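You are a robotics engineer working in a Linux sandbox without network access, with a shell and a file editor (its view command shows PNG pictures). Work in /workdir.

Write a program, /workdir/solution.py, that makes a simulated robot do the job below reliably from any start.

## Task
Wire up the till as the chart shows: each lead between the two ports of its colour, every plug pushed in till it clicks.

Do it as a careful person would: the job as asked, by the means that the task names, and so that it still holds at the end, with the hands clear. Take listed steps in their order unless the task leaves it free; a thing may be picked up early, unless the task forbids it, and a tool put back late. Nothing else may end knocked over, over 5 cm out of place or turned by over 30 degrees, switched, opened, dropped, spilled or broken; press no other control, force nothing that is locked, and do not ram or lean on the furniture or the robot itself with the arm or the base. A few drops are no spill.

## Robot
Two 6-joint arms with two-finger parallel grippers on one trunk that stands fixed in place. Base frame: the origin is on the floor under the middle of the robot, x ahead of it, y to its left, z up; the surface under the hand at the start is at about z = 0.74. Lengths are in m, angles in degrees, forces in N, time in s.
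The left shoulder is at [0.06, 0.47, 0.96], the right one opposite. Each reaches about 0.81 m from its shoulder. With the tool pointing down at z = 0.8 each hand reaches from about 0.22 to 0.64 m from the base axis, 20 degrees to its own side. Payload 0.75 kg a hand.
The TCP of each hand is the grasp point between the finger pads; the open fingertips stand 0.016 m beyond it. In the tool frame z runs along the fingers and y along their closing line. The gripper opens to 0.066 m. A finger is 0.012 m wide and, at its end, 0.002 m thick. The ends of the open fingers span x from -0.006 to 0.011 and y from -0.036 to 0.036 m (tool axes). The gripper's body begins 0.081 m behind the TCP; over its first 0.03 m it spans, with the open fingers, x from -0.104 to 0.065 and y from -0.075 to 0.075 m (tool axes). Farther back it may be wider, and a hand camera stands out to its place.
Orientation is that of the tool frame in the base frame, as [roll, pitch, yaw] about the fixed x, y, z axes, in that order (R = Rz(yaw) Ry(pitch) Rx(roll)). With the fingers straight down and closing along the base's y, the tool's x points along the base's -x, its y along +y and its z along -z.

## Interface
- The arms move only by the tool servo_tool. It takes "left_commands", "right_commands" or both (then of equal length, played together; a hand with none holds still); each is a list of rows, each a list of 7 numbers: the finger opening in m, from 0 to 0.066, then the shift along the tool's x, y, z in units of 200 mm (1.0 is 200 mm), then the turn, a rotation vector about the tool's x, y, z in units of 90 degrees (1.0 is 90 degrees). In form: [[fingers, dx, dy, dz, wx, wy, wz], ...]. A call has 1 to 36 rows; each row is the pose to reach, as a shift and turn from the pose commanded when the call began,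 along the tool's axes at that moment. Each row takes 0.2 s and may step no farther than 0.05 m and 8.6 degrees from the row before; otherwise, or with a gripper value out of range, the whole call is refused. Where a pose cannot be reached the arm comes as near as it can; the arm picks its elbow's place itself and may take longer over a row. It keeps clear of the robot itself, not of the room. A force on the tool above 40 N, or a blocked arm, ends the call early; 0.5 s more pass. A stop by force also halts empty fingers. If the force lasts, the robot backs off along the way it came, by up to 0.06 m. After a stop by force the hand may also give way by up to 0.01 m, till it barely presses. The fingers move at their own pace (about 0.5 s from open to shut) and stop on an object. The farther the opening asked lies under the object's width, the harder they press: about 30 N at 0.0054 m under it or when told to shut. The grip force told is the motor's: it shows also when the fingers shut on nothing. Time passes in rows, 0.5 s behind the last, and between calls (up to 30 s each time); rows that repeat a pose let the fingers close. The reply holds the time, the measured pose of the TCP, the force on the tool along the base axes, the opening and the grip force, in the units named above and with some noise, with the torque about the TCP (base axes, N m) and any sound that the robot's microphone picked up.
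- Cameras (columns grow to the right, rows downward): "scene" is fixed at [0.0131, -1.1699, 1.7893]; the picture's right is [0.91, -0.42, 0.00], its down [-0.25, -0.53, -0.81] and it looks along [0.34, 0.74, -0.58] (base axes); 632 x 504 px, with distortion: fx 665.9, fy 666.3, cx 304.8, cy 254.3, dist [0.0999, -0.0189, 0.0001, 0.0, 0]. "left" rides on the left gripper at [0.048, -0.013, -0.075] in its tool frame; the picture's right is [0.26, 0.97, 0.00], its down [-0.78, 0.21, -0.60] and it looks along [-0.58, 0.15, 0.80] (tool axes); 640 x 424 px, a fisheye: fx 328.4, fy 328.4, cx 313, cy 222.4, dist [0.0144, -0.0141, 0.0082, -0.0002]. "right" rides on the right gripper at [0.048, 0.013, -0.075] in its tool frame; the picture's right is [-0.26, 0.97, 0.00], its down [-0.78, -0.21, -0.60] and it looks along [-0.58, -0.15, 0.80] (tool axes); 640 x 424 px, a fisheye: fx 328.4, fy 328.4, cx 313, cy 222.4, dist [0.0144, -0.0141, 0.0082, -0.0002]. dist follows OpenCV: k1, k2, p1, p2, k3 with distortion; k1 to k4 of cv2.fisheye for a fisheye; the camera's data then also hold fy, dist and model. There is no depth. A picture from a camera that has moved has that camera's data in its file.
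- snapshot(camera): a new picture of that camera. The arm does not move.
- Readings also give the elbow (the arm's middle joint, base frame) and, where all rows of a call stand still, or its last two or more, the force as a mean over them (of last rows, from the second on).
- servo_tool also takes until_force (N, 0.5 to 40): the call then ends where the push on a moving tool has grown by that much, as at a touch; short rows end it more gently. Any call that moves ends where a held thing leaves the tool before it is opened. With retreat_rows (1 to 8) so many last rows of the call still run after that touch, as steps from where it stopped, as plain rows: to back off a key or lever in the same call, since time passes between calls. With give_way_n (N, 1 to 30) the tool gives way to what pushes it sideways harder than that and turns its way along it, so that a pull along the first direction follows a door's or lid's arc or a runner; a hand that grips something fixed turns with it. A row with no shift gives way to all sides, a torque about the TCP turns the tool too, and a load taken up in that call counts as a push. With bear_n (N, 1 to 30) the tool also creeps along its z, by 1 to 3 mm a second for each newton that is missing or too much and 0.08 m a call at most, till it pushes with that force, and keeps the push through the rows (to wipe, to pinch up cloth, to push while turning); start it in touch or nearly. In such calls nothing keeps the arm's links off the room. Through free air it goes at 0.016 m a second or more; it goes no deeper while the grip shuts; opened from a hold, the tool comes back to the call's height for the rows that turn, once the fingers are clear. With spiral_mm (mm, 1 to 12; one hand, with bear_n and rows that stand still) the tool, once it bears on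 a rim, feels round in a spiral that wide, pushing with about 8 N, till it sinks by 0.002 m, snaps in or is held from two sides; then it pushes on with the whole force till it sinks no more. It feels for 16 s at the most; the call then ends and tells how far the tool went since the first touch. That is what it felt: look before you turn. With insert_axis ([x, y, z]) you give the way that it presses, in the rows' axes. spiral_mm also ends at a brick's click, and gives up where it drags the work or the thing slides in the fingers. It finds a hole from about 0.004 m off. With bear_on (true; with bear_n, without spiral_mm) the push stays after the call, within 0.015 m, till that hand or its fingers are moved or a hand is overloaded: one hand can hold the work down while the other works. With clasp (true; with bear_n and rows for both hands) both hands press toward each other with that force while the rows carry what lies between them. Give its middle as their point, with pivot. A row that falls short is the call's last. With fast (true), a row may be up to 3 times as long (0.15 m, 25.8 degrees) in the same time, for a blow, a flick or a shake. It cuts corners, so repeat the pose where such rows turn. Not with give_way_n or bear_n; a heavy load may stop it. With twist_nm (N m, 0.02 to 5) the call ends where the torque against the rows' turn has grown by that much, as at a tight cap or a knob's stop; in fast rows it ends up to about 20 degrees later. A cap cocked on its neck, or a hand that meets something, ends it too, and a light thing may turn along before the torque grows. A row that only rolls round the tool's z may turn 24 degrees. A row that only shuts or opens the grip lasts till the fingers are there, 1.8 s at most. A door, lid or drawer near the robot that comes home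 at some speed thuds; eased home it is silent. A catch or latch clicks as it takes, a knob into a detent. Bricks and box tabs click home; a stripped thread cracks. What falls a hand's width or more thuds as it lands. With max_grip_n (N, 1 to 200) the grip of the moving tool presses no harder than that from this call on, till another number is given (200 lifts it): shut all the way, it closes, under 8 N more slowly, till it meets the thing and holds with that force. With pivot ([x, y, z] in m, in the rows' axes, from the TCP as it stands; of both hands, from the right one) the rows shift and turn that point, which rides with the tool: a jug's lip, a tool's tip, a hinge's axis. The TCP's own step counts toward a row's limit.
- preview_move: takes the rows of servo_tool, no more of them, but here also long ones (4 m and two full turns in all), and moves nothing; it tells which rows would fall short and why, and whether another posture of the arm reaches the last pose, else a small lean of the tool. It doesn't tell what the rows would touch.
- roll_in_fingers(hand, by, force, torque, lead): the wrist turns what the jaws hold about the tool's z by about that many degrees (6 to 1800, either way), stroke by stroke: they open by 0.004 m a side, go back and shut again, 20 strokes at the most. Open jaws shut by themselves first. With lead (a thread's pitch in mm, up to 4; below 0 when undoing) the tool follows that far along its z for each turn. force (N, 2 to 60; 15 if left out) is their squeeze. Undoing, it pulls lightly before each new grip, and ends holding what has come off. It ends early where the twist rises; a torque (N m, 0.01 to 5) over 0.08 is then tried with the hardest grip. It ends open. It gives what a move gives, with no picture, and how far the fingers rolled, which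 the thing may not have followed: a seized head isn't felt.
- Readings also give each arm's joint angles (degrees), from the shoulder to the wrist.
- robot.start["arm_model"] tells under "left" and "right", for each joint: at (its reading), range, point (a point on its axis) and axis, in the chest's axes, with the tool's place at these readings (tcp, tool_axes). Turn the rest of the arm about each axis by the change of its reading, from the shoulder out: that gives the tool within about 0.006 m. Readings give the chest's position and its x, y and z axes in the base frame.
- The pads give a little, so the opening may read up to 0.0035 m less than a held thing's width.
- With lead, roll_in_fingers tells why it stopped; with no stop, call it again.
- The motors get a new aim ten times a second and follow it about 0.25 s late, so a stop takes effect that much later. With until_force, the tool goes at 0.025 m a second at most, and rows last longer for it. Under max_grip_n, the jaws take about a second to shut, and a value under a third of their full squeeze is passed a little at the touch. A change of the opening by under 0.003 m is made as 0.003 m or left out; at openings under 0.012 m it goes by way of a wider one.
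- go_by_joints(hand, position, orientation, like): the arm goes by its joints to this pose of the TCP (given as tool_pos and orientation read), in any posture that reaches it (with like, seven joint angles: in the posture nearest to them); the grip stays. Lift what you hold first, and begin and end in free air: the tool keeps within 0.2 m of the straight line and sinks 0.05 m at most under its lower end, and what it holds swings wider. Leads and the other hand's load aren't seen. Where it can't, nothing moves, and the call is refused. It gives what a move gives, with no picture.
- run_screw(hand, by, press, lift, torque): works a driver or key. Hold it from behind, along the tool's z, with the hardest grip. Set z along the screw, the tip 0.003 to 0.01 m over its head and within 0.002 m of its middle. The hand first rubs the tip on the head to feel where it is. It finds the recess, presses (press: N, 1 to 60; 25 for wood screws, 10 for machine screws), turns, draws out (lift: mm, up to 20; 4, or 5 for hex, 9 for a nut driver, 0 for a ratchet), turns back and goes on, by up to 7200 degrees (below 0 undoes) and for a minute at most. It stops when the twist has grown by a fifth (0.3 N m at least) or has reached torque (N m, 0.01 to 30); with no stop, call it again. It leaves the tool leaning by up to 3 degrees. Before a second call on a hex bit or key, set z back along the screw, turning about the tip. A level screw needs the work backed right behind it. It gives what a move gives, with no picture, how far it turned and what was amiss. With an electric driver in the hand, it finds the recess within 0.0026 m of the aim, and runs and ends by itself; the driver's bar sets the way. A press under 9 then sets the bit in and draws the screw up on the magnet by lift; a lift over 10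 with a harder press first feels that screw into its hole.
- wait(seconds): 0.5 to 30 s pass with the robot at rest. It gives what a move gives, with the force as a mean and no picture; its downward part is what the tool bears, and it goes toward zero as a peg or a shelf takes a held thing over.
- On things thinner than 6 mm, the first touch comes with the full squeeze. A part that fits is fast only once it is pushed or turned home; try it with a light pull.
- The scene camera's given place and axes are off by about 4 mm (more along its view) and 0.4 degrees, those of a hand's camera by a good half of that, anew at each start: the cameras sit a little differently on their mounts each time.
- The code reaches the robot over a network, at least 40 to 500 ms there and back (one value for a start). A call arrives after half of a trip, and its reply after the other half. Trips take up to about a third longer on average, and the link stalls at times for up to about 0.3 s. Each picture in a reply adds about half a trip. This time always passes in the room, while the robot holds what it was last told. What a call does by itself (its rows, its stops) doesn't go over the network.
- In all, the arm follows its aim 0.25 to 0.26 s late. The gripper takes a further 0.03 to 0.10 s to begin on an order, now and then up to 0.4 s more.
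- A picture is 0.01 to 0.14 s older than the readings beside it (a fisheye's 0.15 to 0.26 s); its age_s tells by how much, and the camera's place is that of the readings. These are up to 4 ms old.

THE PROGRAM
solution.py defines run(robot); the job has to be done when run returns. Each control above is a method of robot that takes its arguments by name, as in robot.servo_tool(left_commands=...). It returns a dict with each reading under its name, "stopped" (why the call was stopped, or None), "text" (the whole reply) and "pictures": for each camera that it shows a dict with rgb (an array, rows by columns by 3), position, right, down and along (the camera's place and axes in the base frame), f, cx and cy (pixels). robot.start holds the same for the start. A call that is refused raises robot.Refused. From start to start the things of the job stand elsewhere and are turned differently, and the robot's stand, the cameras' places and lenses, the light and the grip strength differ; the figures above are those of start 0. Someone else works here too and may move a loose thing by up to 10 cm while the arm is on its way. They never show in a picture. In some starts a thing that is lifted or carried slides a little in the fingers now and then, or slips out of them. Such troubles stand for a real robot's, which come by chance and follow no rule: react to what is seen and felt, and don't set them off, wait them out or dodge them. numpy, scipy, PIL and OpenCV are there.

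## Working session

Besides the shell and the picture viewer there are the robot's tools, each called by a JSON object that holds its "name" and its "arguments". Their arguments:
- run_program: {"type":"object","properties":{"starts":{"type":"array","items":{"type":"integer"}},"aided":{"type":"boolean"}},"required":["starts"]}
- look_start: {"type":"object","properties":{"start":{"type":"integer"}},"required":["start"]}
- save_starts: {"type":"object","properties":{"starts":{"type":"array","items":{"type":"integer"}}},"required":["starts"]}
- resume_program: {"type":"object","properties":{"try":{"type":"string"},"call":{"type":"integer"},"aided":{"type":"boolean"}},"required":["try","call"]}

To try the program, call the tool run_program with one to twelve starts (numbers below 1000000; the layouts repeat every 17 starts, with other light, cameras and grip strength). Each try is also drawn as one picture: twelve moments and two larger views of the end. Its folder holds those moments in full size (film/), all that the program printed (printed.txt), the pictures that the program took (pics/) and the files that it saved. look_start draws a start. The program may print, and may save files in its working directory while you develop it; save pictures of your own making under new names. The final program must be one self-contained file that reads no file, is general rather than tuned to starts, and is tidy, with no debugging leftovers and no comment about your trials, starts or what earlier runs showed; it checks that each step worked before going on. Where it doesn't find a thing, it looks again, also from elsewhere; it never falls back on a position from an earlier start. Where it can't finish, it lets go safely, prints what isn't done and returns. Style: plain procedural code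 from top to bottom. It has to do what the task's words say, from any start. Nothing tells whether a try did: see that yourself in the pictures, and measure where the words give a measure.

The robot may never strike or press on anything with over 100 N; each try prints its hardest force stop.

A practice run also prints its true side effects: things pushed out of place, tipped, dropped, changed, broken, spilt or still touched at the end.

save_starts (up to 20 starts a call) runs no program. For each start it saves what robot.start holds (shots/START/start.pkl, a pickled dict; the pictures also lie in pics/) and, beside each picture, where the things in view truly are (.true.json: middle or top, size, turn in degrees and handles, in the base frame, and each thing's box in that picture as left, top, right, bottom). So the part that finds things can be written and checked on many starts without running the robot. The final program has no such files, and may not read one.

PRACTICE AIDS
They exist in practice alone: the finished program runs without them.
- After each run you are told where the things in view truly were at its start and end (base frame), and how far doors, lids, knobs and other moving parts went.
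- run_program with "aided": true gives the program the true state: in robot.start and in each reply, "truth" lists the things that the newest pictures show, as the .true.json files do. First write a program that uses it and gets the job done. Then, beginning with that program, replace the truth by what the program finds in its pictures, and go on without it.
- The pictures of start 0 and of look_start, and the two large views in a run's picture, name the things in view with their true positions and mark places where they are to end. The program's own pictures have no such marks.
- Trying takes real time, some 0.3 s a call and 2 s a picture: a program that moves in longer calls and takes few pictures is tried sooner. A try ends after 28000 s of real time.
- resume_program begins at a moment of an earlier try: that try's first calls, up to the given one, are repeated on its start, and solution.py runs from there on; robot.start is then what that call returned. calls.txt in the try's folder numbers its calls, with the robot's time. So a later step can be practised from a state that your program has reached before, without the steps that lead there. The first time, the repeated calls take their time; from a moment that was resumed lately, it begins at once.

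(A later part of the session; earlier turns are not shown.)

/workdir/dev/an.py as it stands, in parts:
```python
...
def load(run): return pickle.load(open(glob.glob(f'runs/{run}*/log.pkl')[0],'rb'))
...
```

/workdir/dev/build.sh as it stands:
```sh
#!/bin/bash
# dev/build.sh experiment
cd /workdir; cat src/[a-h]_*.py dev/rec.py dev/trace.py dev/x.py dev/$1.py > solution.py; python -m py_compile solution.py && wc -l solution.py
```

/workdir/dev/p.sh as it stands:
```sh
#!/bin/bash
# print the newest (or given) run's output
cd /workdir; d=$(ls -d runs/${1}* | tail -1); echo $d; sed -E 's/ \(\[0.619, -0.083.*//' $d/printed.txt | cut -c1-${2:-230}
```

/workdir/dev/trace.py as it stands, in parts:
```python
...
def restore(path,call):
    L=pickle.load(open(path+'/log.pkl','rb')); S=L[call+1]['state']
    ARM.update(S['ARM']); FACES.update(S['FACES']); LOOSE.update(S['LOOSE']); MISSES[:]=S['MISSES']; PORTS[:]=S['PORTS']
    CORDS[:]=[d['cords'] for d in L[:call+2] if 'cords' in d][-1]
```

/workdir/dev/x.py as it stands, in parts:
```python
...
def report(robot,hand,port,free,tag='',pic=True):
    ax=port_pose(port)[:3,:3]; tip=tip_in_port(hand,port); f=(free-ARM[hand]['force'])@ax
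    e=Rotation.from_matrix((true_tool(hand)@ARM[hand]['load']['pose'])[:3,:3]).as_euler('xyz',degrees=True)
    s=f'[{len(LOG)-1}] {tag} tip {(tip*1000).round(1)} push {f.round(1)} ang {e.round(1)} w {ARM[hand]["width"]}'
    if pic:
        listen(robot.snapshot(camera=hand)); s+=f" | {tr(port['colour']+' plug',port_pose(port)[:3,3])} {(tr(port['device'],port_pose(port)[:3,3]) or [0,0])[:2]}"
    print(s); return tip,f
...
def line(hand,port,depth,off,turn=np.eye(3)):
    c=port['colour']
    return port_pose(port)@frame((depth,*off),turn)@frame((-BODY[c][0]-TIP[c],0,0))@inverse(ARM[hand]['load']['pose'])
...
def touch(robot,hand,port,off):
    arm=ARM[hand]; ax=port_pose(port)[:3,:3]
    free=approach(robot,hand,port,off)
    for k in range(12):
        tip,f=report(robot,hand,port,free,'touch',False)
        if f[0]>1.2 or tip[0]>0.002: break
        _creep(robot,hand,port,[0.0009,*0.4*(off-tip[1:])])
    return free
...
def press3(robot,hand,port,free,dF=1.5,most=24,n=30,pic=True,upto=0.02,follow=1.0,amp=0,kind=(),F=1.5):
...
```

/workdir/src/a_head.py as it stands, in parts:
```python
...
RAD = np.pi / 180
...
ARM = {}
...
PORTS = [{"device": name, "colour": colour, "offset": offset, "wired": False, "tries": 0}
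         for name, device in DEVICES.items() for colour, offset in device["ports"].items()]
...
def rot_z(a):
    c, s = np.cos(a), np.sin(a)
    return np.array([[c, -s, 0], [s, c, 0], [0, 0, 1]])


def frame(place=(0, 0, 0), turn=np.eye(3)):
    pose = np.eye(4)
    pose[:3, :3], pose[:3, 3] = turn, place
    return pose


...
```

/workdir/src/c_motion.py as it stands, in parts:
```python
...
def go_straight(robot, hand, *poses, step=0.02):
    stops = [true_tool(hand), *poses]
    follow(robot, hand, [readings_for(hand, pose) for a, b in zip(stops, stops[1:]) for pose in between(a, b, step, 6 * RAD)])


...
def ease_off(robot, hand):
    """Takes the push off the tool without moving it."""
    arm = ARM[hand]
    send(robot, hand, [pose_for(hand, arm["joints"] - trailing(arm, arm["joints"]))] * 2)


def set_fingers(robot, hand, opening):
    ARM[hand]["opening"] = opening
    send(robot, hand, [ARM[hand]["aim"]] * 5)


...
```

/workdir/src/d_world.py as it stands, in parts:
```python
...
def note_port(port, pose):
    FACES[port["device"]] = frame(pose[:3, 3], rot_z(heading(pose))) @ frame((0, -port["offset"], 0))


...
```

View /workdir/start0/pics/000_scene.png

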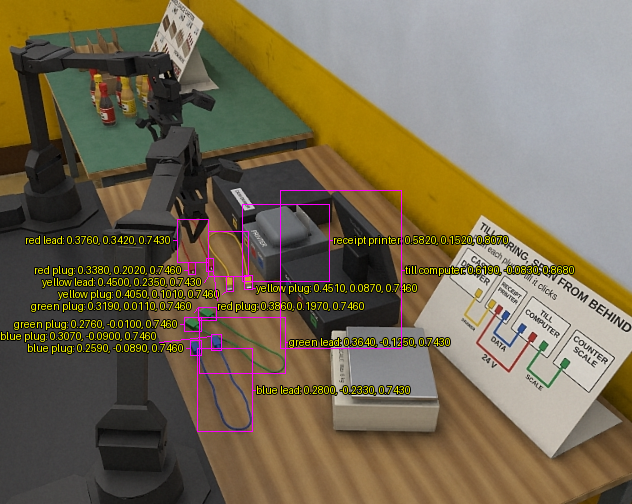

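```bash
cd /workdir && dev/p.sh 013 330 | head -120
```

```text
runs/013_start0
[26]    survey -> left [-1.6 -0.3 -0.2  4.9 -0.5 -1.1] [-1.3 -0.6  3.5] [ 0.03 -0.09 -0.03] [ 0.2  1.8 -2.1] [-0.1  -0.14] | right [-0.8  0.1 -0.1  1.3 -0.1  2.1] [-0.5  0.2  0.2] [-0.1  -0.02  0.01] [-0.2 -1.8  0.5] [-0.16 -0.19]
      cash drawer [500.9 382.1 785.3] [ 0.   0.  -1.3]
      printer [496.4 149.1 785.3] [0.  0.  0.6]
      till [521.6 -86.8 785.3] [0. 0. 0.]
      scale [ 485.6 -328.4  785.3] [  0.    0.  -25.6]
      yellow [408.2 100.3 747.8] [   2.4    1.1 -105.2]
      yellow [453.5  86.3 747.9] [   1.9   -1.7 -107.9]
      red [341.1 199.6 747.6] [ -2.9   0.5 -95.1]
      red [388.4 195.1 748.2] [ -1.3   0.6 -95. ]
      blue [309.9 -91.9 746.8] [-1.4 -1.5 89.4]
      blue SIDE [261.5 -92.6 748.1] [108.2   1.4  88.3]
      green [321.9  10.6 744.2] [  0.6  -1.1 115.9]
      green [278.  -10.7 744.2] [ -1.3  -2.5 115.8]
[26] t=68.8 pick green [321.9  10.6 744.2] [  0.6  -1.1 115.9] right t25 l0 a-4 s14 -> scale 0.0
[29]    sight -> green [321.6  11.7 745. ] [  0.2  -0.9 116. ] rim 0.084 [([0.276, -0.01, 0.746], 26.0, 90), ([0.319, 0.011, 0.746], 26.0, 90)]
[31]    sight -> green [321.9  10.7 746.1] [  0.8  -1.3 116.2] rim 0.084 [([0.276, -0.01, 0.746], 26.0, 90), ([0.319, 0.011, 0.746], 26.0, 90)]
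[36]    check_load -> True [ 1.7  0.6 12.8] tilt 25.5 side False firm True w 0.0198
[36]    pick -> [ 1.7  0.6 12.8] tilt 25.5 side False firm True w 0.0198
[36] t=114.5 plug_in right till green room 24
[39]    check_load -> True [ 0.9  0.4 14.1] tilt 21.9 side False firm True w 0.0198
[39]    check_port -> True [ 520.  -156.7  786.8] [0.  0.  0.5] tip [-38.3   1.4   3.1]
[41]    check_load -> True [ 0.9  0.5 14. ] tilt 21.6 side False firm True w 0.0198
[41]    check_port -> True [ 519.4 -156.8  787.3] [0.  0.  0.4] tip [-25.8   0.7   1.4]
[56]    PUSH till green right [0 0] -21.4,-0.2,0.6 -17.1,-0.6,-0.2 -13.3,0.0,-0.0 -9.5,-0.2,0.5 -5.6,0.1,-0.7 -3.5,0.4,0.4 -1.6,0.3,0.2 0.3,-0.1,-0.2(0,0,0) 0.7,-0.1,-0.6(1,0,0) 0.7,-0.1,-0.6(1,1,0) 1.6,0.5,-0.6(2,1,-1) 1.8,0.6,-0.7(3,1,1) 2.2,0.3,-0.6(5,0,-1) 3.0,0.2,-0.7(6,1,-1) 3.2,0.1,-0.7(9,2,-1)
[61]    check_load -> True [ 0.9  0.5 14.1] tilt 22.4 side False firm True w 0.0198
[61]    check_port -> True [ 519.6 -156.7  787.2] [0.  0.  0.7] tip [-41.5   1.    6.3]
[63]    check_load -> True [ 1.   0.5 14. ] tilt 22.1 side False firm True w 0.0198
[63]    check_port -> True [ 520.4 -156.9  787.2] [0.  0.  0.4] tip [-26.7   1.2   2.2]
[78]    PUSH till green right [0 0] -22.5,0.1,1.0 -18.5,0.5,0.6 -14.3,-0.3,-0.5 -10.4,0.1,-0.2 -6.1,-0.4,-0.1 -4.1,0.3,-0.0 -2.0,-0.3,-0.2 -1.1,-0.3,-0.3(0,0,0) -0.5,-0.6,-0.4(0,0,0) 0.5,0.4,-0.6(2,0,0) 0.9,0.3,-0.6(-4,-6,-1) 1.1,0.4,-0.6(2,0,-2) 1.5,0.4,-0.5(6,3,0) 2.1,0.1,-0.4(0,-6,-1) 2.4,0.1,-0.5(8,5,-1)
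[83]    check_load -> True [ 1.   0.5 14. ] tilt 22.9 side False firm True w 0.0198
[83]    check_port -> True [ 519.8 -156.7  787.2] [0.  0.  0.5] tip [-40.8   1.1   7.5]
[85]    check_load -> True [ 1.2  0.5 13.8] tilt 23.8 side False firm True w 0.0198
[85]    check_port -> True [ 519.1 -156.7  787.7] [0. 0. 1.] tip [-25.4  -0.1   2.6]
[100]    PUSH till green right [0.  1.2] -20.7,0.2,1.8 -17.3,0.6,2.0 -13.0,-0.3,0.6 -9.5,-0.3,1.7 -5.8,-0.1,0.9 -3.5,0.2,0.7 -1.1,-0.2,1.4 0.1,-0.1,1.3(0,0,0) 0.8,0.1,0.9(0,0,0) 0.8,0.3,0.8(2,0,0) 0.9,0.5,0.6(3,1,-1) 1.9,0.1,-0.1(3,1,0) 2.3,-0.1,-0.1(5,1,0) 3.1,-0.2,-0.0(8,2,-2) 3.5,-0.5,0.1(9,0,0)
[105]    check_load -> True [ 1.1  0.5 14.2] tilt 26.3 side False firm True w 0.0198
[105]    check_port -> True [ 519.7 -156.9  787.2] [0.  0.  0.5] tip [-40.3   1.4   5.4]
[107]    check_load -> True [ 1.2  0.5 14. ] tilt 26.9 side False firm True w 0.0198
[107]    check_port -> True [ 520.5 -156.8  787.1] [0.  0.  0.8] tip [-27.4  -0.4   0.5]
[121]    PUSH till green right [ 0.  -1.2] -23.2,0.2,0.2 -18.8,-0.3,-1.7 -15.2,0.6,-1.0 -11.1,-0.0,-1.1 -6.9,0.2,-1.0 -4.4,-0.6,-1.7 -2.7,0.3,-1.4 -1.0,-0.3,-1.2 -0.2,0.4,-1.0(1,1,-1) 0.1,0.5,-1.0(3,1,-2) 0.1,0.5,-1.0(5,1,-1) 1.5,0.3,-1.0(5,1,-1) 2.0,0.0,-0.9(6,-1,-1) 2.2,-0.1,-1.1(10,3,-1)
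[123]    plug_in -> False
[125] t=266.8 lay_down [ 1.2  0.5 14. ] tilt 26.9 side False firm True w 0.0198
[132]    lay_down -> ['yellow [409.   99.7 747.2] [   0.3   -1.2 -107.3]', 'yellow [454.9  85.3 748.4] [   0.2   -1.4 -107.8]', 'red [341.1 199.6 747.6] [ -2.9   0.5 -95.1]', 'red [388.4 195.1 748.2] [ -1.3   0.6 -95. ]', 'blue [309.9 -91.9 746.8] [-1.4 -1.5 89.4]', 'blue SIDE [261.5 -92.6 748.1] [108.2   1.4  88.3]', 'green [43
[132] t=279.2 pick green [436.6 -37.3 745.1] [-3.3 -3.4 34.4] right t25 l0 a-4 s14 -> scale 0.0
[134]    sight -> green [435.4 -37.  745.5] [ 0.1 -2.6 34.9] rim 0.087 [([0.278, -0.013, 0.746], 28.0, 90), ([0.43, -0.035, 0.746], -55.0, 90)]
[136]    sight -> green [435.1 -37.  746.1] [ 0.3 -2.6 35. ] rim 0.086 [([0.278, -0.013, 0.746], 28.0, 90), ([0.43, -0.035, 0.746], -55.0, 90)]
[142]    check_load -> True [ 2.2  0.6 11.5] tilt 25.6 side False firm True w 0.0198
[142]    pick -> [ 2.2  0.6 11.5] tilt 25.6 side False firm True w 0.0198
[142] t=297.4 plug_in right scale green room 28
[145]    check_load -> True [ 1.8  0.3 12.6] tilt 24.8 side False firm True w 0.0198
[145]    check_port -> True [ 509.3 -280.1  784.5] [  0.   0. -25.] tip [-42.1   1.2   7.1]
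[147]    check_load -> True [ 2.1  0.4 12.2] tilt 25.4 side False firm True w 0.0198
[147]    check_port -> True [ 510.3 -280.9  784.4] [  0.    0.  -24.6] tip [-26.5   0.6   1. ]
[163]    PUSH scale green right [0 0] -23.4,-0.1,0.8 -19.1,0.3,0.4 -15.5,-1.0,0.1 -11.3,0.1,-0.7 -7.3,-0.2,-0.1 -5.6,0.7,-0.0 -4.7,1.2,-0.3 -4.5,1.3,-0.3 -3.9,1.1,-0.4 -3.7,1.2,-0.5 -3.2,1.0,-0.5 -2.3,0.9,-0.4 -2.3,0.9,-0.3(3,2,0) -1.4,0.6,-0.6(3,-4,-2) -1.4,0.7,-0.8(6,3,-2) -1.3,0.7,-1.0(8,3,-1)
[168]    check_load -> True [ 2.   0.4 12.1] tilt 20.1 side False firm True w 0.0198
[168]    check_port -> True [ 514.5 -283.5  782.3] [  0.    0.  -23.7] tip [-46.    2.1  11.6]
[170]    check_load -> True [ 2.   0.4 12.1] tilt 19.5 side False firm True w 0.0198
[170]    check_port -> True [ 508.7 -280.1  784.9] [  0.    0.  -24.5] tip [-19.5  -0.2  -0.8]
[182]    PUSH scale green right [0 0] -15.8,-0.5,-1.1 -11.0,-0.6,-0.3 -7.3,-0.8,0.1 -4.9,0.2,-0.7 -3.8,-0.1,-0.7 -3.5,0.1,-0.8 -2.7,0.6,-0.8 -2.1,0.9,-0.8 -2.1,0.9,-0.8(4,1,-1) -1.7,0.7,-0.8(4,0,0) -1.6,0.8,-0.8(5,0,-1) -1.2,1.1,-0.7(8,3,-1)
[187]    check_load -> True [ 1.9  0.4 12. ] tilt 15.5 side False firm True w 0.0198
[187]    check_port -> True [ 508.4 -279.4  785.3] [  0.   0. -25.] tip [-41.1  -3.1   8.6]
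[189]    check_load -> True [ 2.   0.4 11.9] tilt 15.2 side False firm True w 0.0198
[189]    check_port -> True [ 508.7 -280.   784.9] [  0.    0.  -25.2] tip [-25.6   1.    4. ]
[202]    PUSH scale green right [0.  1.2] -21.5,0.5,2.4 -17.4,-0.2,1.9 -13.7,-0.8,1.2 -9.1,0.8,2.0 -5.7,0.6,1.1 -4.2,0.7,1.3 -3.6,0.7,1.3 -2.6,0.9,1.4 -2.3,1.1,1.2 -1.7,0.8,1.2(5,1,0) -1.4,0.8,1.1(4,-2,-2) -1.4,0.8,1.1(6,0,-2) -1.3,0.8,1.1(10,6,1)
[207]    check_load -> True [ 2.   0.4 12. ] tilt 15.2 side False firm True w 0.0198
[207]    check_port -> True [ 508.4 -279.3  785.1] [  0.    0.  -25.5] tip [-40.2   0.3   5.6]
[209]    check_load -> True [ 2.   0.4 11.9] tilt 14.8 side False firm True w 0.0198
[209]    check_port -> True [ 507.6 -279.2  785.6] [  0.    0.  -25.3] tip [-25.4  -0.3  -0.1]
[222]    PUSH scale green right [ 0.  -1.2] -21.6,0.7,-0.6 -18.0,-0.4,-1.1 -13.3,0.6,-1.6 -9.4,0.5,-0.8 -5.8,-0.6,-1.3 -3.8,-0.0,-0.9 -2.6,-0.1,-1.7 -2.5,0.1,-1.6 -2.2,0.3,-1.4(5,2,-1) -2.2,0.2,-1.3(7,2,-2) -0.2,0.2,-1.3(6,0,0) 0.1,0.3,-1.4(7,0,-1) 0.2,0.3,-1.4(8,2,0)
[224]    plug_in -> False
[226] t=438.4 lay_down [ 2.   0.4 11.9] tilt 14.8 side False firm True w 0.0198
[233]    lay_down -> ['yellow [409.   99.7 747.2] [   0.3   -1.2 -107.3]', 'red [341.1 199.6 747.6] [ -2.9   0.5 -95.1]', 'red [388.4 195.1 748.2] [ -1.3   0.6 -95. ]', 'blue [309.9 -91.9 746.8] [-1.4 -1.5 89.4]', 'blue SIDE [261.5 -92.6 748.1] [108.2   1.4  88.3]', 'green [ 386.  -272.8  745.7] [  7.    0.2 -85.6]', 'green [276
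[233] t=450.5 pick red [388.4 195.1 748.2] [ -1.3   0.6 -95. ] left t25 l0 a-4 s14 -> printer 0.0
[236]    sight -> red [390.6 194.2 746.7] [  0.6  -0.3 -95.5] rim 0.073 [([0.338, 0.202, 0.746], 174.0, 90), ([0.386, 0.197, 0.746], 175.0, 90)]
[238]    sight -> red [390.8 194.2 747.1] [  1.5  -0.6 -95.5] rim 0.071 [([0.338, 0.202, 0.746], 174.0, 90), ([0.386, 0.197, 0.746], 175.0, 90)]
[243]    check_load -> True [ 0.2  0.7 13.5] tilt 23.8 side False firm True w 0.0118
[243]    pick -> [ 0.2  0.7 13.5] tilt 23.8 side False firm True w 0.0118
[243] t=474.4 plug_in left printer red room 26
[247]    check_load -> True [-0.2  1.1 14.3] tilt 22.2 side False firm True w 0.0118
[247]    check_port -> True [494.3 149.5 786.1] [ 0.   0.  -0.3] tip [-38.9  -1.5   3.8]
[249]    check_load -> True [-0.3  1.2 14.6] tilt 21.8 side False firm True w 0.0118
[249]    check_port -> True [494.2 149.4 786.6] [ 0.   0.  -0.6] tip [-26.6   0.8   1.2]
[274]    PUSH printer red left [0 0] -22.5,0.2,-0.5 -18.6,0.2,0.2 -14.7,0.2,0.2 -10.5,-0.4,0.2 -7.0,0.0,-0.7 -4.3,-0.3,0.2 -2.5,-0.2,-0.3 -0.0,-0.5,0.4 0.8,-0.3,0.2(0,0,0) 1.9,0.7,-0.5(0,0,0) 2.3,0.7,-0.6(2,-1,-1) 3.0,0.7,-0.4(4,-2,-1) 3.3,0.7,-0.3(4,0,0) 3.7,0.5,-0.5(6,-1,-1) 4.2,0.6,-0.5(6,1,-1) 4.8,0.6,-0.8(9,-2,-1) 5.2,0.5,-
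[279]    check_load -> True [-0.8  1.4 15.7] tilt 25.1 side False firm True w 0.0118
[279]    check_port -> False [505.  149.3 786.6] [ 0.   0.  -0.6] tip [-42.    0.9   1.7]
ERR the red port of the printer is not where it was
```

```bash
cd /workdir && cat > dev/e10.py <<'E'
def main(robot):
    restore('/workdir/runs/013_start0',249); hand='left'; arm=ARM[hand]
    port=[p for p in PORTS if p['colour']=='red' and p['device']=='printer'][0]
    note_port(port,frame((0.4964,0.1493,0.7854),rot_z(0.3*RAD))); off=np.zeros(2)
    go_straight(robot,hand,line(hand,port,-0.02,off),step=0.004)
    free=touch(robot,hand,port,off)
    if not press3(robot,hand,port,free,most=9.5,n=30,upto=0.012):
      print('WIGGLE')
      W=[(0,1,0),(0,1,0),(0,-1,0),(0,-1,0),(0,0,1),(0,0,1),(0,0,-1),(0,0,-1)]
      if not press3(robot,hand,port,free,dF=0,most=30,n=5,amp=1.5,kind=W,F=10.5,upto=0.013):
        print('MORE')
        press3(robot,hand,port,free,dF=1.0,most=24,n=16,amp=1.5,kind=W,F=10.5,upto=0.016)
    ease_off(robot,hand); report(robot,hand,port,free,'eased')
    set_fingers(robot,hand,0.022); report(robot,hand,port,free,'opened')
E
dev/build.sh e10; python - <<'E'
import pickle
L=pickle.load(open('/workdir/runs/013_start0/log.pkl','rb'))
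for t in L[249]['truth']: print(t)
E
```

```text
1460 solution.py
{'name': 'yellow lead', 'centre': [0.45, 0.235, 0.743], 'corners': [[0.412, 0.124, 0.746], [0.458, 0.111, 0.746], [0.481, 0.324, 0.742], [0.43, 0.33, 0.742]], 'top_z': 0.747}
{'name': 'yellow plug', 'centre': [0.405, 0.101, 0.746], 'size': [0.017, 0.013, 0.053], 'yaw': 164.0, 'tilt': 90, 'foot_top_z': [0.74, 0.753]}
{'name': 'yellow plug', 'centre': [0.451, 0.087, 0.746], 'size': [0.017, 0.013, 0.053], 'yaw': 164.0, 'tilt': 90, 'foot_top_z': [0.74, 0.753]}
{'name': 'red lead', 'centre': [0.304, 0.224, 0.754], 'corners': [[0.243, 0.284, 0.742], [0.336, 0.134, 0.746], [0.416, 0.152, 0.789], [0.273, 0.321, 0.743]], 'top_z': 0.79}
{'name': 'red plug', 'centre': [0.355, 0.121, 0.746], 'size': [0.013, 0.013, 0.05], 'yaw': -123.0, 'tilt': 90, 'foot_top_z': [0.74, 0.753]}
{'name': 'red plug', 'centre': [0.439, 0.151, 0.788], 'size': [0.013, 0.013, 0.05], 'yaw': -91.0, 'tilt': 87, 'foot_top_z': [0.78, 0.796]}
{'name': 'blue lead', 'centre': [0.274, -0.233, 0.743], 'corners': [[0.252, -0.331, 0.742], [0.284, -0.339, 0.742], [0.303, -0.113, 0.746], [0.258, -0.112, 0.747]], 'top_z': 0.747}
{'name': 'blue plug', 'centre': [0.259, -0.089, 0.746], 'size': [0.017, 0.013, 0.049], 'yaw': -1.0, 'tilt': 90, 'foot_top_z': [0.74, 0.753]}
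{'name': 'blue plug', 'centre': [0.305, -0.091, 0.747], 'size': [0.017, 0.013, 0.049], 'yaw': -4.0, 'tilt': 90, 'foot_top_z': [0.74, 0.753]}
{'name': 'green lead', 'centre': [0.334, -0.171, 0.743], 'corners': [[0.289, -0.033, 0.747], [0.304, -0.251, 0.742], [0.382, -0.246, 0.746], [0.289, -0.033, 0.747]], 'top_z': 0.747}
{'name': 'green plug', 'centre': [0.278, -0.013, 0.746], 'size': [0.021, 0.013, 0.049], 'yaw': 28.0, 'tilt': 90, 'foot_top_z': [0.74, 0.753]}
{'name': 'green plug', 'centre': [0.383, -0.269, 0.746], 'size': [0.021, 0.013, 0.049], 'yaw': -176.0, 'tilt': 90, 'foot_top_z': [0.74, 0.753]}
{'name': 'receipt printer', 'centre': [0.582, 0.152, 0.807], 'size': [0.16, 0.18, 0.135], 'yaw': -90.0, 'tilt': 0, 'foot_top_z': [0.74, 0.875]}
{'name': 'till computer', 'centre': [0.619, -0.083, 0.868], 'size': [0.24, 0.2, 0.256], 'yaw': -90.0, 'tilt': 0, 'foot_top_z': [0.74, 0.996]}
{'name': 'cash drawer', 'centre': [0.638, 0.382, 0.785], 'size': [0.25, 0.284, 0.09], 'yaw': -91.0, 'tilt': 0, 'foot_top_z': [0.74, 0.83]}
{'name': 'counter scale', 'centre': [0.572, -0.367, 0.788], 'size': [0.21, 0.2, 0.096], 'yaw': -115.0, 'tilt': 0, 'foot_top_z': [0.74, 0.836]}
```

{"name": "resume_program", "arguments": {"try": "013_start0", "call": 249, "aided": true}}

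```text
start 0: the program ran to its end; ended at 550 s after 35 calls; force stops 0; side effects: none; picture: runs/017_start0/film.png
truly, at the start (base frame, m): yellow lead middle [0.45, 0.235, 0.743]; yellow plug middle [0.405, 0.101, 0.746], turned 164.0 degrees; yellow plug middle [0.451, 0.087, 0.746], turned 164.0 degrees; red lead middle [0.376, 0.342, 0.743]; red plug middle [0.338, 0.202, 0.746], turned 174.0 degrees; red plug middle [0.386, 0.197, 0.746], turned 175.0 degrees; blue lead middle [0.28, -0.233, 0.743]; blue plug middle [0.259, -0.089, 0.746], turned -1.0 degrees; blue plug middle [0.307, -0.09, 0.746], turned -1.0 degrees; green lead middle [0.364, -0.125, 0.743]; green plug middle [0.276, -0.01, 0.746], turned 26.0 degrees; green plug middle [0.319, 0.011, 0.746], turned 26.0 degrees; receipt printer middle [0.582, 0.152, 0.807], turned -90.0 degrees; till computer middle [0.619, -0.083, 0.868], turned -90.0 degrees
truly, at the end (base frame, m): yellow lead middle [0.45, 0.235, 0.743]; yellow plug middle [0.405, 0.101, 0.746], turned 164.0 degrees; yellow plug middle [0.451, 0.087, 0.746], turned 164.0 degrees; red lead middle [0.33, 0.213, 0.75]; red plug middle [0.362, 0.092, 0.746], turned -131.0 degrees; red plug middle [0.484, 0.157, 0.784], turned -89.0 degrees; blue lead middle [0.275, -0.233, 0.743]; blue plug middle [0.259, -0.089, 0.746], turned -1.0 degrees; blue plug middle [0.305, -0.091, 0.747], turned -3.0 degrees; green lead middle [0.334, -0.17, 0.743]; green plug middle [0.279, -0.013, 0.746], turned 28.0 degrees; green plug middle [0.379, -0.265, 0.746], turned 180.0 degrees; receipt printer middle [0.593, 0.155, 0.807], turned -91.0 degrees; cash drawer middle [0.638, 0.382, 0.785], turned -91.0 degrees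; till computer middle [0.619, -0.083, 0.868], turned -90.0 degrees; counter scale middle [0.572, -0.367, 0.788], turned -115.0 degrees
.18 -0.88 -0.17  0.21] tip [3.  0.9 0.4] push [ 1.2  1.6 -0.9] ang [-0.1  0.3  0.6] w 0.0118
[14] F 4.5 dq [-0.19  0.43 -0.32 -0.89 -0.06  0.07] tip [3.2 0.8 0.4] push [-0.2  3.  -1.6] ang [-0.2  0.3  0.7] w 0.0118 | ([0.469, 0.151, 0.787], 1.0, 86, [0.778, 0.795]) ([0.582, 0.152, 0.807], 1.0)
[16] F 6.0 dq [-0.32  0.41 -0.45 -1.05  0.    0.31] tip [3.5 0.8 0.4] push [ 4.   0.4 -1. ] ang [-0.2  0.3  0.5] w 0.0118
[17] F 7.5 dq [-0.51  0.27 -0.3  -1.2  -0.41  0.52] tip [3.8 0.8 0.4] push [ 6.9 -1.8 -0.5] ang [0.1 0.4 0.4] w 0.0118 | ([0.47, 0.151, 0.787], 0.0, 86, [0.778, 0.795]) ([0.582, 0.152, 0.807], 1.0)
[19] F 9.0 dq [-0.63  0.23 -0.35 -1.52 -0.48  0.81] tip [4.1 0.8 0.4] push [ 6.3  0.1 -1.6] ang [0.1 0.5 0.3] w 0.0118
[20] F 10.5 dq [-0.84  0.14 -0.48 -1.16 -0.33  0.07] tip [5.  1.  0.3] push [ 4.9  4.2 -1.1] ang [-0.   0.2  0.6] w 0.0118 | ([0.471, 0.151, 0.786], 1.0, 87, [0.778, 0.795]) ([0.582, 0.152, 0.807], 1.0)
WIGGLE
[21] F 10.5 dq [-0.84  0.14 -0.48 -1.16 -0.33  0.07] tip [5.  1.  0.3] push [ 4.9  4.2 -1.1] ang [-0.   0.2  0.6] w 0.0118
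[22] F 10.5 dq [-0.68 -0.01 -0.29 -1.27 -0.19  1.05] tip [6.6 0.6 0. ] push [ 4.9  4.  -1.8] ang [ 0.1  0.2 -0.2] w 0.0118 | ([0.472, 0.151, 0.786], 0.0, 87, [0.778, 0.794]) ([0.582, 0.152, 0.807], 1.0)
[24] F 10.5 dq [-0.74 -0.07 -0.49 -1.    0.13  0.8 ] tip [ 7.7  0.5 -1.1] push [3.8 4.5 0.2] ang [ 0.1  0.1 -0.2] w 0.0118
[25] F 10.5 dq [-0.62 -0.36 -0.31 -1.33  0.26  1.14] tip [ 9.5  0.4 -3.1] push [-0.6  9.2 -0.2] ang [ 0.   0.2 -0.3] w 0.0118 | ([0.475, 0.151, 0.784], 0.0, 92, [0.776, 0.792]) ([0.584, 0.152, 0.807], 1.0)
[27] F 10.5 dq [-0.53 -0.33 -0.35 -1.68  0.04  0.96] tip [10.5  1.6 -3.6] push [2.  5.9 0.9] ang [-0.   0.6  0.2] w 0.0118
MORE
[28] F 10.5 dq [-0.52 -0.34 -0.43 -1.06  0.06  0.37] tip [12.4  2.8 -3.4] push [-0.6  9.2 -0.8] ang [0.1 0.3 0.4] w 0.0118
[29] F 11.5 dq [-0.26 -0.5  -0.2  -1.26 -0.2   1.03] tip [14.8  5.1 -3.5] push [-0.8  6.5  0.7] ang [0.4 0.3 0.3] w 0.0118 | ([0.48, 0.155, 0.784], 0.0, 94, [0.775, 0.792]) ([0.589, 0.154, 0.807], -1.0)
[31] F 11.5 dq [-0.12 -0.49 -0.28 -0.74 -0.08  0.54] tip [18.9  6.9 -3.1] push [-2.9  5.9  2.3] ang [0.5 0.1 0.6] w 0.0118
[32] eased tip [19.   6.9 -3.2] push [ 4.1 -1.7 -3.2] ang [0.4 0.2 0.6] w 0.0118 | ([0.484, 0.157, 0.784], 1.0, 93, [0.776, 0.792]) ([0.593, 0.155, 0.807], -1.0)
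[34] opened tip [19.5  7.3 -3.7] push [-1.6  2.8 -1.4] ang [0.3 0.4 0.8] w 0.022 | ([0.484, 0.157, 0.784], 1.0, 93, [0.776, 0.792]) ([0.593, 0.155, 0.807], -1.0)
```

```bash
cd /workdir && ls runs | tail -3 && dev/p.sh 017 260
```

```text
015_start0
016_start0
017_start0
runs/017_start0
[7] touch tip [-0.6 -0.5  0.4] push [ 0.  -0.  -0.1] ang [0.  0.1 0. ] w 0.0118
[8] touch tip [-0.2 -0.1 -0.1] push [-0.3  0.4 -0.3] ang [0.1 0.1 0. ] w 0.0118
[9] touch tip [ 0.5  0.1 -0. ] push [-1.   1.2 -0.3] ang [0.1 0.1 0. ] w 0.0118
[10] touch tip [1.9 1.1 0.5] push [ 1.5 -1.4 -1.4] ang [0.1 0.1 0.2] w 0.0118
[10] F 1.5 dq [ 0.06  0.63 -0.45 -0.16  0.2   0.14] tip [1.9 1.1 0.5] push [ 1.5 -1.4 -1.4] ang [0.1 0.1 0.2] w 0.0118
[11] F 3.0 dq [-0.05  0.53 -0.37 -0.5   0.04  0.38] tip [2.2 1.  0.5] push [ 2.4 -1.3 -1.3] ang [0.1 0.2 0.2] w 0.0118 | ([0.468, 0.151, 0.786], 0.0, 87, [0.778, 0.795]) ([0.582, 0.152, 0.807], 1.0)
[13] F 4.5 dq [-0.16  0.36 -0.18 -0.88 -0.17  0.21] tip [3.  0.9 0.4] push [ 1.2  1.6 -0.9] ang [-0.1  0.3  0.6] w 0.0118
[14] F 4.5 dq [-0.19  0.43 -0.32 -0.89 -0.06  0.07] tip [3.2 0.8 0.4] push [-0.2  3.  -1.6] ang [-0.2  0.3  0.7] w 0.0118 | ([0.469, 0.151, 0.787], 1.0, 86, [0.778, 0.795]) ([0.582, 0.152, 0.807], 1.0)
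[16] F 6.0 dq [-0.32  0.41 -0.45 -1.05  0.    0.31] tip [3.5 0.8 0.4] push [ 4.   0.4 -1. ] ang [-0.2  0.3  0.5] w 0.0118
[17] F 7.5 dq [-0.51  0.27 -0.3  -1.2  -0.41  0.52] tip [3.8 0.8 0.4] push [ 6.9 -1.8 -0.5] ang [0.1 0.4 0.4] w 0.0118 | ([0.47, 0.151, 0.787], 0.0, 86, [0.778, 0.795]) ([0.582, 0.152, 0.807], 1.0)
[19] F 9.0 dq [-0.63  0.23 -0.35 -1.52 -0.48  0.81] tip [4.1 0.8 0.4] push [ 6.3  0.1 -1.6] ang [0.1 0.5 0.3] w 0.0118
[20] F 10.5 dq [-0.84  0.14 -0.48 -1.16 -0.33  0.07] tip [5.  1.  0.3] push [ 4.9  4.2 -1.1] ang [-0.   0.2  0.6] w 0.0118 | ([0.471, 0.151, 0.786], 1.0, 87, [0.778, 0.795]) ([0.582, 0.152, 0.807], 1.0)
WIGGLE
[21] F 10.5 dq [-0.84  0.14 -0.48 -1.16 -0.33  0.07] tip [5.  1.  0.3] push [ 4.9  4.2 -1.1] ang [-0.   0.2  0.6] w 0.0118
[22] F 10.5 dq [-0.68 -0.01 -0.29 -1.27 -0.19  1.05] tip [6.6 0.6 0. ] push [ 4.9  4.  -1.8] ang [ 0.1  0.2 -0.2] w 0.0118 | ([0.472, 0.151, 0.786], 0.0, 87, [0.778, 0.794]) ([0.582, 0.152, 0.807], 1.0)
[24] F 10.5 dq [-0.74 -0.07 -0.49 -1.    0.13  0.8 ] tip [ 7.7  0.5 -1.1] push [3.8 4.5 0.2] ang [ 0.1  0.1 -0.2] w 0.0118
[25] F 10.5 dq [-0.62 -0.36 -0.31 -1.33  0.26  1.14] tip [ 9.5  0.4 -3.1] push [-0.6  9.2 -0.2] ang [ 0.   0.2 -0.3] w 0.0118 | ([0.475, 0.151, 0.784], 0.0, 92, [0.776, 0.792]) ([0.584, 0.152, 0.807], 1.0)
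[27] F 10.5 dq [-0.53 -0.33 -0.35 -1.68  0.04  0.96] tip [10.5  1.6 -3.6] push [2.  5.9 0.9] ang [-0.   0.6  0.2] w 0.0118
MORE
[28] F 10.5 dq [-0.52 -0.34 -0.43 -1.06  0.06  0.37] tip [12.4  2.8 -3.4] push [-0.6  9.2 -0.8] ang [0.1 0.3 0.4] w 0.0118
[29] F 11.5 dq [-0.26 -0.5  -0.2  -1.26 -0.2   1.03] tip [14.8  5.1 -3.5] push [-0.8  6.5  0.7] ang [0.4 0.3 0.3] w 0.0118 | ([0.48, 0.155, 0.784], 0.0, 94, [0.775, 0.792]) ([0.589, 0.154, 0.807], -1.0)
[31] F 11.5 dq [-0.12 -0.49 -0.28 -0.74 -0.08  0.54] tip [18.9  6.9 -3.1] push [-2.9  5.9  2.3] ang [0.5 0.1 0.6] w 0.0118
[32] eased tip [19.   6.9 -3.2] push [ 4.1 -1.7 -3.2] ang [0.4 0.2 0.6] w 0.0118 | ([0.484, 0.157, 0.784], 1.0, 93, [0.776, 0.792]) ([0.593, 0.155, 0.807], -1.0)
[34] opened tip [19.5  7.3 -3.7] push [-1.6  2.8 -1.4] ang [0.3 0.4 0.8] w 0.022 | ([0.484, 0.157, 0.784], 1.0, 93, [0.776, 0.792]) ([0.593, 0.155, 0.807], -1.0)
```

```bash
cd /workdir && cat > dev/e11.py <<'E'
def main(robot):
    restore('/workdir/runs/013_start0',147); hand='right'; arm=ARM[hand]
    port=[p for p in PORTS if p['colour']=='green' and p['device']=='scale'][0]
    note_port(port,frame((0.5067,-0.2792,0.7855),rot_z(-25.0*RAD))); off=np.zeros(2)
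    go_straight(robot,hand,line(hand,port,-0.018,off),step=0.004)
    free=touch(robot,hand,port,off)
    press3(robot,hand,port,free,most=27,n=30,upto=0.014)
    print('continue')
    press3(robot,hand,port,free,most=40,n=10,upto=0.014,F=20)
    ease_off(robot,hand); report(robot,hand,port,free,'eased')
    set_fingers(robot,hand,0.028); report(robot,hand,port,free,'opened')
E
dev/build.sh e11
```

```text
1457 solution.py
```

{"name": "resume_program", "arguments": {"try": "013_start0", "call": 147, "aided": true}}

```text
start 0: the program ran to its end; ended at 379 s after 52 calls; force stops 0; side effects: none; picture: runs/018_start0/film.png
truly, at the start (base frame, m): yellow lead middle [0.45, 0.235, 0.743]; yellow plug middle [0.405, 0.101, 0.746], turned 164.0 degrees; yellow plug middle [0.451, 0.087, 0.746], turned 164.0 degrees; red lead middle [0.376, 0.342, 0.743]; red plug middle [0.338, 0.202, 0.746], turned 174.0 degrees; red plug middle [0.386, 0.197, 0.746], turned 175.0 degrees; blue lead middle [0.28, -0.233, 0.743]; blue plug middle [0.259, -0.089, 0.746], turned -1.0 degrees; blue plug middle [0.307, -0.09, 0.746], turned -1.0 degrees; green lead middle [0.364, -0.125, 0.743]; green plug middle [0.276, -0.01, 0.746], turned 26.0 degrees; green plug middle [0.319, 0.011, 0.746], turned 26.0 degrees; receipt printer middle [0.582, 0.152, 0.807], turned -90.0 degrees; till computer middle [0.619, -0.083, 0.868], turned -90.0 degrees
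truly, at the end (base frame, m): yellow lead middle [0.45, 0.235, 0.743]; yellow plug middle [0.405, 0.101, 0.746], turned 164.0 degrees; yellow plug middle [0.451, 0.087, 0.746], turned 164.0 degrees; red lead middle [0.376, 0.342, 0.743]; red plug middle [0.338, 0.202, 0.746], turned 174.0 degrees; red plug middle [0.386, 0.197, 0.746], turned 175.0 degrees; blue lead middle [0.275, -0.233, 0.743]; blue plug middle [0.259, -0.089, 0.746], turned -1.0 degrees; blue plug middle [0.305, -0.091, 0.747], turned -3.0 degrees; green lead middle [0.357, -0.188, 0.752]; green plug middle [0.278, -0.013, 0.746], turned 28.0 degrees; green plug middle [0.504, -0.277, 0.785], turned -114.0 degrees; counter scale middle [0.583, -0.377, 0.788], turned -117.0 degrees; till computer middle [0.619, -0.083, 0.868], turned -90.0 degrees; wiring chart middle [0.86, -0.424, 0.873], turned -86.0 degrees; cash drawer middle [0.638, 0.382, 0.785], turned -91.0 degrees
.97] tip [ 3.3  1.7 -1.3] push [16.4 -3.3  1. ] ang [  0.3   0.6 -24.6] w 0.0198 | ([0.488, -0.266, 0.783], -25.0, 94, [0.775, 0.792]) ([0.572, -0.367, 0.788], -25.0)
[33] F 19.5 dq [-2.63 -0.34 -0.39 -2.06 -0.16  0.73] tip [ 4.9  2.8 -0.9] push [12.5 -7.9  3.4] ang [  0.4   0.2 -24.3] w 0.0198
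[34] F 19.5 dq [-2.76 -0.23 -0.61 -1.98 -0.04  0.69] tip [ 5.3  3.  -0.9] push [15.8 -5.7  2.4] ang [  0.4   0.2 -24.1] w 0.0198 | ([0.49, -0.266, 0.784], -24.0, 93, [0.776, 0.792]) ([0.574, -0.367, 0.788], -26.0)
[36] F 21.0 dq [-2.93 -0.32 -0.5  -2.19 -0.12  0.81] tip [ 6.1  3.5 -0.7] push [17.1 -3.5  3.8] ang [  0.4   0.2 -24.1] w 0.0198
[37] F 21.0 dq [-2.92 -0.32 -0.43 -2.28 -0.08  0.91] tip [ 7.1  4.1 -0.4] push [17.4 -3.2  3.1] ang [  0.5   0.2 -24. ] w 0.0198 | ([0.492, -0.266, 0.784], -23.0, 93, [0.776, 0.792]) ([0.575, -0.367, 0.788], -27.0)
[39] F 21.0 dq [-2.9  -0.29 -0.44 -2.14 -0.01  0.74] tip [ 8.5  4.1 -0. ] push [15.7 -6.1  4.1] ang [  0.6   0.1 -24.1] w 0.0198
[40] F 21.0 dq [-2.87 -0.33 -0.36 -2.18  0.01  0.9 ] tip [10.2  4.5 -0. ] push [16.3 -4.7  4.5] ang [  0.6   0.1 -24. ] w 0.0198 | ([0.495, -0.267, 0.784], -23.0, 92, [0.777, 0.792]) ([0.575, -0.368, 0.788], -27.0)
[42] F 21.0 dq [-2.93 -0.26 -0.52 -2.12  0.12  0.68] tip [11.2  4.5 -0.1] push [16.8 -3.5  4.4] ang [  0.7   0.1 -24.1] w 0.0198
[43] F 21.0 dq [-3.01 -0.22 -0.61 -2.08  0.12  0.55] tip [11.5  4.5 -0.1] push [17.  -3.3  4. ] ang [  0.7   0.1 -24.1] w 0.0198 | ([0.496, -0.267, 0.784], -23.0, 92, [0.777, 0.792]) ([0.576, -0.368, 0.788], -27.0)
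[45] F 22.5 dq [-3.19 -0.26 -0.58 -2.44  0.06  0.6 ] tip [11.8  4.7 -0.1] push [19.5 -3.2  1.6] ang [  0.7   0.2 -24.2] w 0.0198
[46] F 24.0 dq [-3.25 -0.32 -0.46 -3.02 -0.06  1.3 ] tip [12.4  4.7  0.1] push [20.4 -4.   2.1] ang [  0.6   0.4 -24. ] w 0.0198 | ([0.497, -0.267, 0.785], -24.0, 91, [0.777, 0.792]) ([0.576, -0.368, 0.788], -27.0)
[48] F 24.0 dq [-2.08 -0.38 -0.39 -1.89  0.13  0.99] tip [22.9 -1.3  1.3] push [ 9.3 -5.8  6.8] ang [  0.5  -0.3 -24.6] w 0.0198
continue
[48] F 20.0 dq [-2.08 -0.38 -0.39 -1.89  0.13  0.99] tip [22.9 -1.3  1.3] push [ 9.3 -5.8  6.8] ang [  0.5  -0.3 -24.6] w 0.0198
[49] eased tip [22.9 -1.2  1.2] push [ 2.6  1.8 -2.8] ang [  0.6  -0.2 -24.9] w 0.0198 | ([0.504, -0.277, 0.785], -24.0, 90, [0.778, 0.792]) ([0.583, -0.377, 0.788], -27.0)
[51] opened tip [23.5 -0.7  0.2] push [ 0.   0.3 -0.1] ang [  0.5  -0.2 -24.7] w 0.0277 | ([0.504, -0.277, 0.785], -24.0, 90, [0.778, 0.792]) ([0.583, -0.377, 0.788], -27.0)
```

```bash
cd /workdir && dev/p.sh 018 260
```

```text
runs/018_start0
[6] touch tip [-2.4  0.5 -0.6] push [ 0.6 -0.1 -0.2] ang [  0.3   0.4 -24.8] w 0.0198
[7] touch tip [-2.1  0.7 -0.6] push [ 1.2 -0.3  0.1] ang [  0.4   0.4 -24.8] w 0.0198
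[8] touch tip [-1.8  0.9 -0.5] push [ 0.2 -3.2 -0.2] ang [  0.4   0.4 -24.8] w 0.0198
[9] touch tip [-1.5  1.  -0.6] push [ 1.8 -1.4 -0.2] ang [  0.3   0.5 -24.6] w 0.0198
[9] F 1.5 dq [-0.42  0.39 -0.16 -0.88 -0.23  0.77] tip [-1.5  1.  -0.6] push [ 1.8 -1.4 -0.2] ang [  0.3   0.5 -24.6] w 0.0198
[10] F 3.0 dq [-0.56  0.34 -0.18 -1.03 -0.18  0.92] tip [-1.3  1.2 -0.6] push [ 1.4 -3.9 -0.3] ang [  0.3   0.5 -24.5] w 0.0198 | ([0.484, -0.265, 0.784], -24.0, 93, [0.776, 0.792]) ([0.572, -0.367, 0.788], -25.0)
[12] F 4.5 dq [-0.74  0.26 -0.13 -1.2  -0.29  0.61] tip [-0.7  1.  -0.6] push [ 3.7 -0.4  1.2] ang [  0.4   0.5 -24.8] w 0.0198
[13] F 4.5 dq [-0.79  0.21 -0.08 -1.19 -0.43  0.56] tip [-0.4  1.  -0.7] push [5.3 1.3 0.5] ang [  0.3   0.5 -24.9] w 0.0198 | ([0.484, -0.265, 0.784], -24.0, 93, [0.776, 0.792]) ([0.572, -0.367, 0.788], -25.0)
[15] F 6.0 dq [-0.96  0.16 -0.05 -1.51 -0.55  1.02] tip [-0.2  1.  -0.8] push [6.4 1.1 0.2] ang [  0.2   0.6 -24.7] w 0.0198
[16] F 7.5 dq [-1.15  0.13 -0.14 -1.31 -0.53  0.28] tip [ 0.6  0.7 -0.5] push [ 5.1 -5.2 -0.4] ang [  0.3   0.4 -25.1] w 0.0198 | ([0.485, -0.266, 0.784], -25.0, 93, [0.776, 0.792]) ([0.572, -0.367, 0.788], -25.0)
[18] F 7.5 dq [-1.25  0.16 -0.26 -1.07 -0.48 -0.04] tip [ 0.8  0.7 -0.6] push [ 5.5 -5.7 -2.3] ang [  0.3   0.3 -25.1] w 0.0198
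[19] F 9.0 dq [-1.47  0.09 -0.28 -1.19 -0.56  0.01] tip [ 0.9  0.8 -0.7] push [ 8.9 -1.3 -1.3] ang [  0.3   0.3 -25. ] w 0.0198 | ([0.485, -0.266, 0.784], -25.0, 93, [0.776, 0.792]) ([0.572, -0.367, 0.788], -25.0)
[21] F 10.5 dq [-1.56  0.09 -0.35 -1.5  -0.47  0.6 ] tip [ 1.2  0.7 -0.7] push [ 9.7 -2.4 -1.2] ang [  0.2   0.4 -24.7] w 0.0198
[22] F 12.0 dq [-1.73  0.02 -0.35 -1.81 -0.49  0.76] tip [ 1.4  0.8 -0.9] push [12.3 -0.3 -2.1] ang [  0.2   0.5 -24.7] w 0.0198 | ([0.486, -0.266, 0.784], -24.0, 93, [0.776, 0.792]) ([0.572, -0.367, 0.788], -25.0)
[24] F 13.5 dq [-1.87 -0.06 -0.35 -1.79 -0.5   0.41] tip [ 2.2  0.6 -0.9] push [10.2 -5.3  0.4] ang [  0.3   0.4 -24.9] w 0.0198
[25] F 13.5 dq [-1.95 -0.01 -0.48 -1.73 -0.43  0.35] tip [ 2.3  0.7 -1. ] push [13.1 -2.1 -1.7] ang [  0.3   0.4 -24.8] w 0.0198 | ([0.486, -0.267, 0.784], -24.0, 94, [0.776, 0.792]) ([0.572, -0.367, 0.788], -25.0)
[27] F 15.0 dq [-2.05 -0.05 -0.44 -2.27 -0.43  0.7 ] tip [ 2.4  0.8 -1.1] push [16.1  1.3 -2. ] ang [  0.3   0.6 -24.9] w 0.0198
[28] F 16.5 dq [-2.26 -0.16 -0.37 -2.43 -0.54  0.8 ] tip [ 2.6  1.1 -1.2] push [17.   0.8  0.4] ang [  0.2   0.6 -24.8] w 0.0198 | ([0.487, -0.266, 0.783], -25.0, 94, [0.775, 0.792]) ([0.572, -0.367, 0.788], -25.0)
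[30] F 18.0 dq [-2.45 -0.26 -0.38 -2.4  -0.44  0.84] tip [ 3.2  1.7 -1.2] push [16.5 -0.2  1. ] ang [  0.3   0.5 -24.6] w 0.0198
[31] F 18.0 dq [-2.47 -0.23 -0.39 -2.57 -0.47  0.97] tip [ 3.3  1.7 -1.3] push [16.4 -3.3  1. ] ang [  0.3   0.6 -24.6] w 0.0198 | ([0.488, -0.266, 0.783], -25.0, 94, [0.775, 0.792]) ([0.572, -0.367, 0.788], -25.0)
[33] F 19.5 dq [-2.63 -0.34 -0.39 -2.06 -0.16  0.73] tip [ 4.9  2.8 -0.9] push [12.5 -7.9  3.4] ang [  0.4   0.2 -24.3] w 0.0198
[34] F 19.5 dq [-2.76 -0.23 -0.61 -1.98 -0.04  0.69] tip [ 5.3  3.  -0.9] push [15.8 -5.7  2.4] ang [  0.4   0.2 -24.1] w 0.0198 | ([0.49, -0.266, 0.784], -24.0, 93, [0.776, 0.792]) ([0.574, -0.367, 0.788], -26.0)
[36] F 21.0 dq [-2.93 -0.32 -0.5  -2.19 -0.12  0.81] tip [ 6.1  3.5 -0.7] push [17.1 -3.5  3.8] ang [  0.4   0.2 -24.1] w 0.0198
[37] F 21.0 dq [-2.92 -0.32 -0.43 -2.28 -0.08  0.91] tip [ 7.1  4.1 -0.4] push [17.4 -3.2  3.1] ang [  0.5   0.2 -24. ] w 0.0198 | ([0.492, -0.266, 0.784], -23.0, 93, [0.776, 0.792]) ([0.575, -0.367, 0.788], -27.0)
[39] F 21.0 dq [-2.9  -0.29 -0.44 -2.14 -0.01  0.74] tip [ 8.5  4.1 -0. ] push [15.7 -6.1  4.1] ang [  0.6   0.1 -24.1] w 0.0198
[40] F 21.0 dq [-2.87 -0.33 -0.36 -2.18  0.01  0.9 ] tip [10.2  4.5 -0. ] push [16.3 -4.7  4.5] ang [  0.6   0.1 -24. ] w 0.0198 | ([0.495, -0.267, 0.784], -23.0, 92, [0.777, 0.792]) ([0.575, -0.368, 0.788], -27.0)
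[42] F 21.0 dq [-2.93 -0.26 -0.52 -2.12  0.12  0.68] tip [11.2  4.5 -0.1] push [16.8 -3.5  4.4] ang [  0.7   0.1 -24.1] w 0.0198
[43] F 21.0 dq [-3.01 -0.22 -0.61 -2.08  0.12  0.55] tip [11.5  4.5 -0.1] push [17.  -3.3  4. ] ang [  0.7   0.1 -24.1] w 0.0198 | ([0.496, -0.267, 0.784], -23.0, 92, [0.777, 0.792]) ([0.576, -0.368, 0.788], -27.0)
[45] F 22.5 dq [-3.19 -0.26 -0.58 -2.44  0.06  0.6 ] tip [11.8  4.7 -0.1] push [19.5 -3.2  1.6] ang [  0.7   0.2 -24.2] w 0.0198
[46] F 24.0 dq [-3.25 -0.32 -0.46 -3.02 -0.06  1.3 ] tip [12.4  4.7  0.1] push [20.4 -4.   2.1] ang [  0.6   0.4 -24. ] w 0.0198 | ([0.497, -0.267, 0.785], -24.0, 91, [0.777, 0.792]) ([0.576, -0.368, 0.788], -27.0)
[48] F 24.0 dq [-2.08 -0.38 -0.39 -1.89  0.13  0.99] tip [22.9 -1.3  1.3] push [ 9.3 -5.8  6.8] ang [  0.5  -0.3 -24.6] w 0.0198
continue
[48] F 20.0 dq [-2.08 -0.38 -0.39 -1.89  0.13  0.99] tip [22.9 -1.3  1.3] push [ 9.3 -5.8  6.8] ang [  0.5  -0.3 -24.6] w 0.0198
[49] eased tip [22.9 -1.2  1.2] push [ 2.6  1.8 -2.8] ang [  0.6  -0.2 -24.9] w 0.0198 | ([0.504, -0.277, 0.785], -24.0, 90, [0.778, 0.792]) ([0.583, -0.377, 0.788], -27.0)
[51] opened tip [23.5 -0.7  0.2] push [ 0.   0.3 -0.1] ang [  0.5  -0.2 -24.7] w 0.0277 | ([0.504, -0.277, 0.785], -24.0, 90, [0.778, 0.792]) ([0.583, -0.377, 0.788], -27.0)
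```

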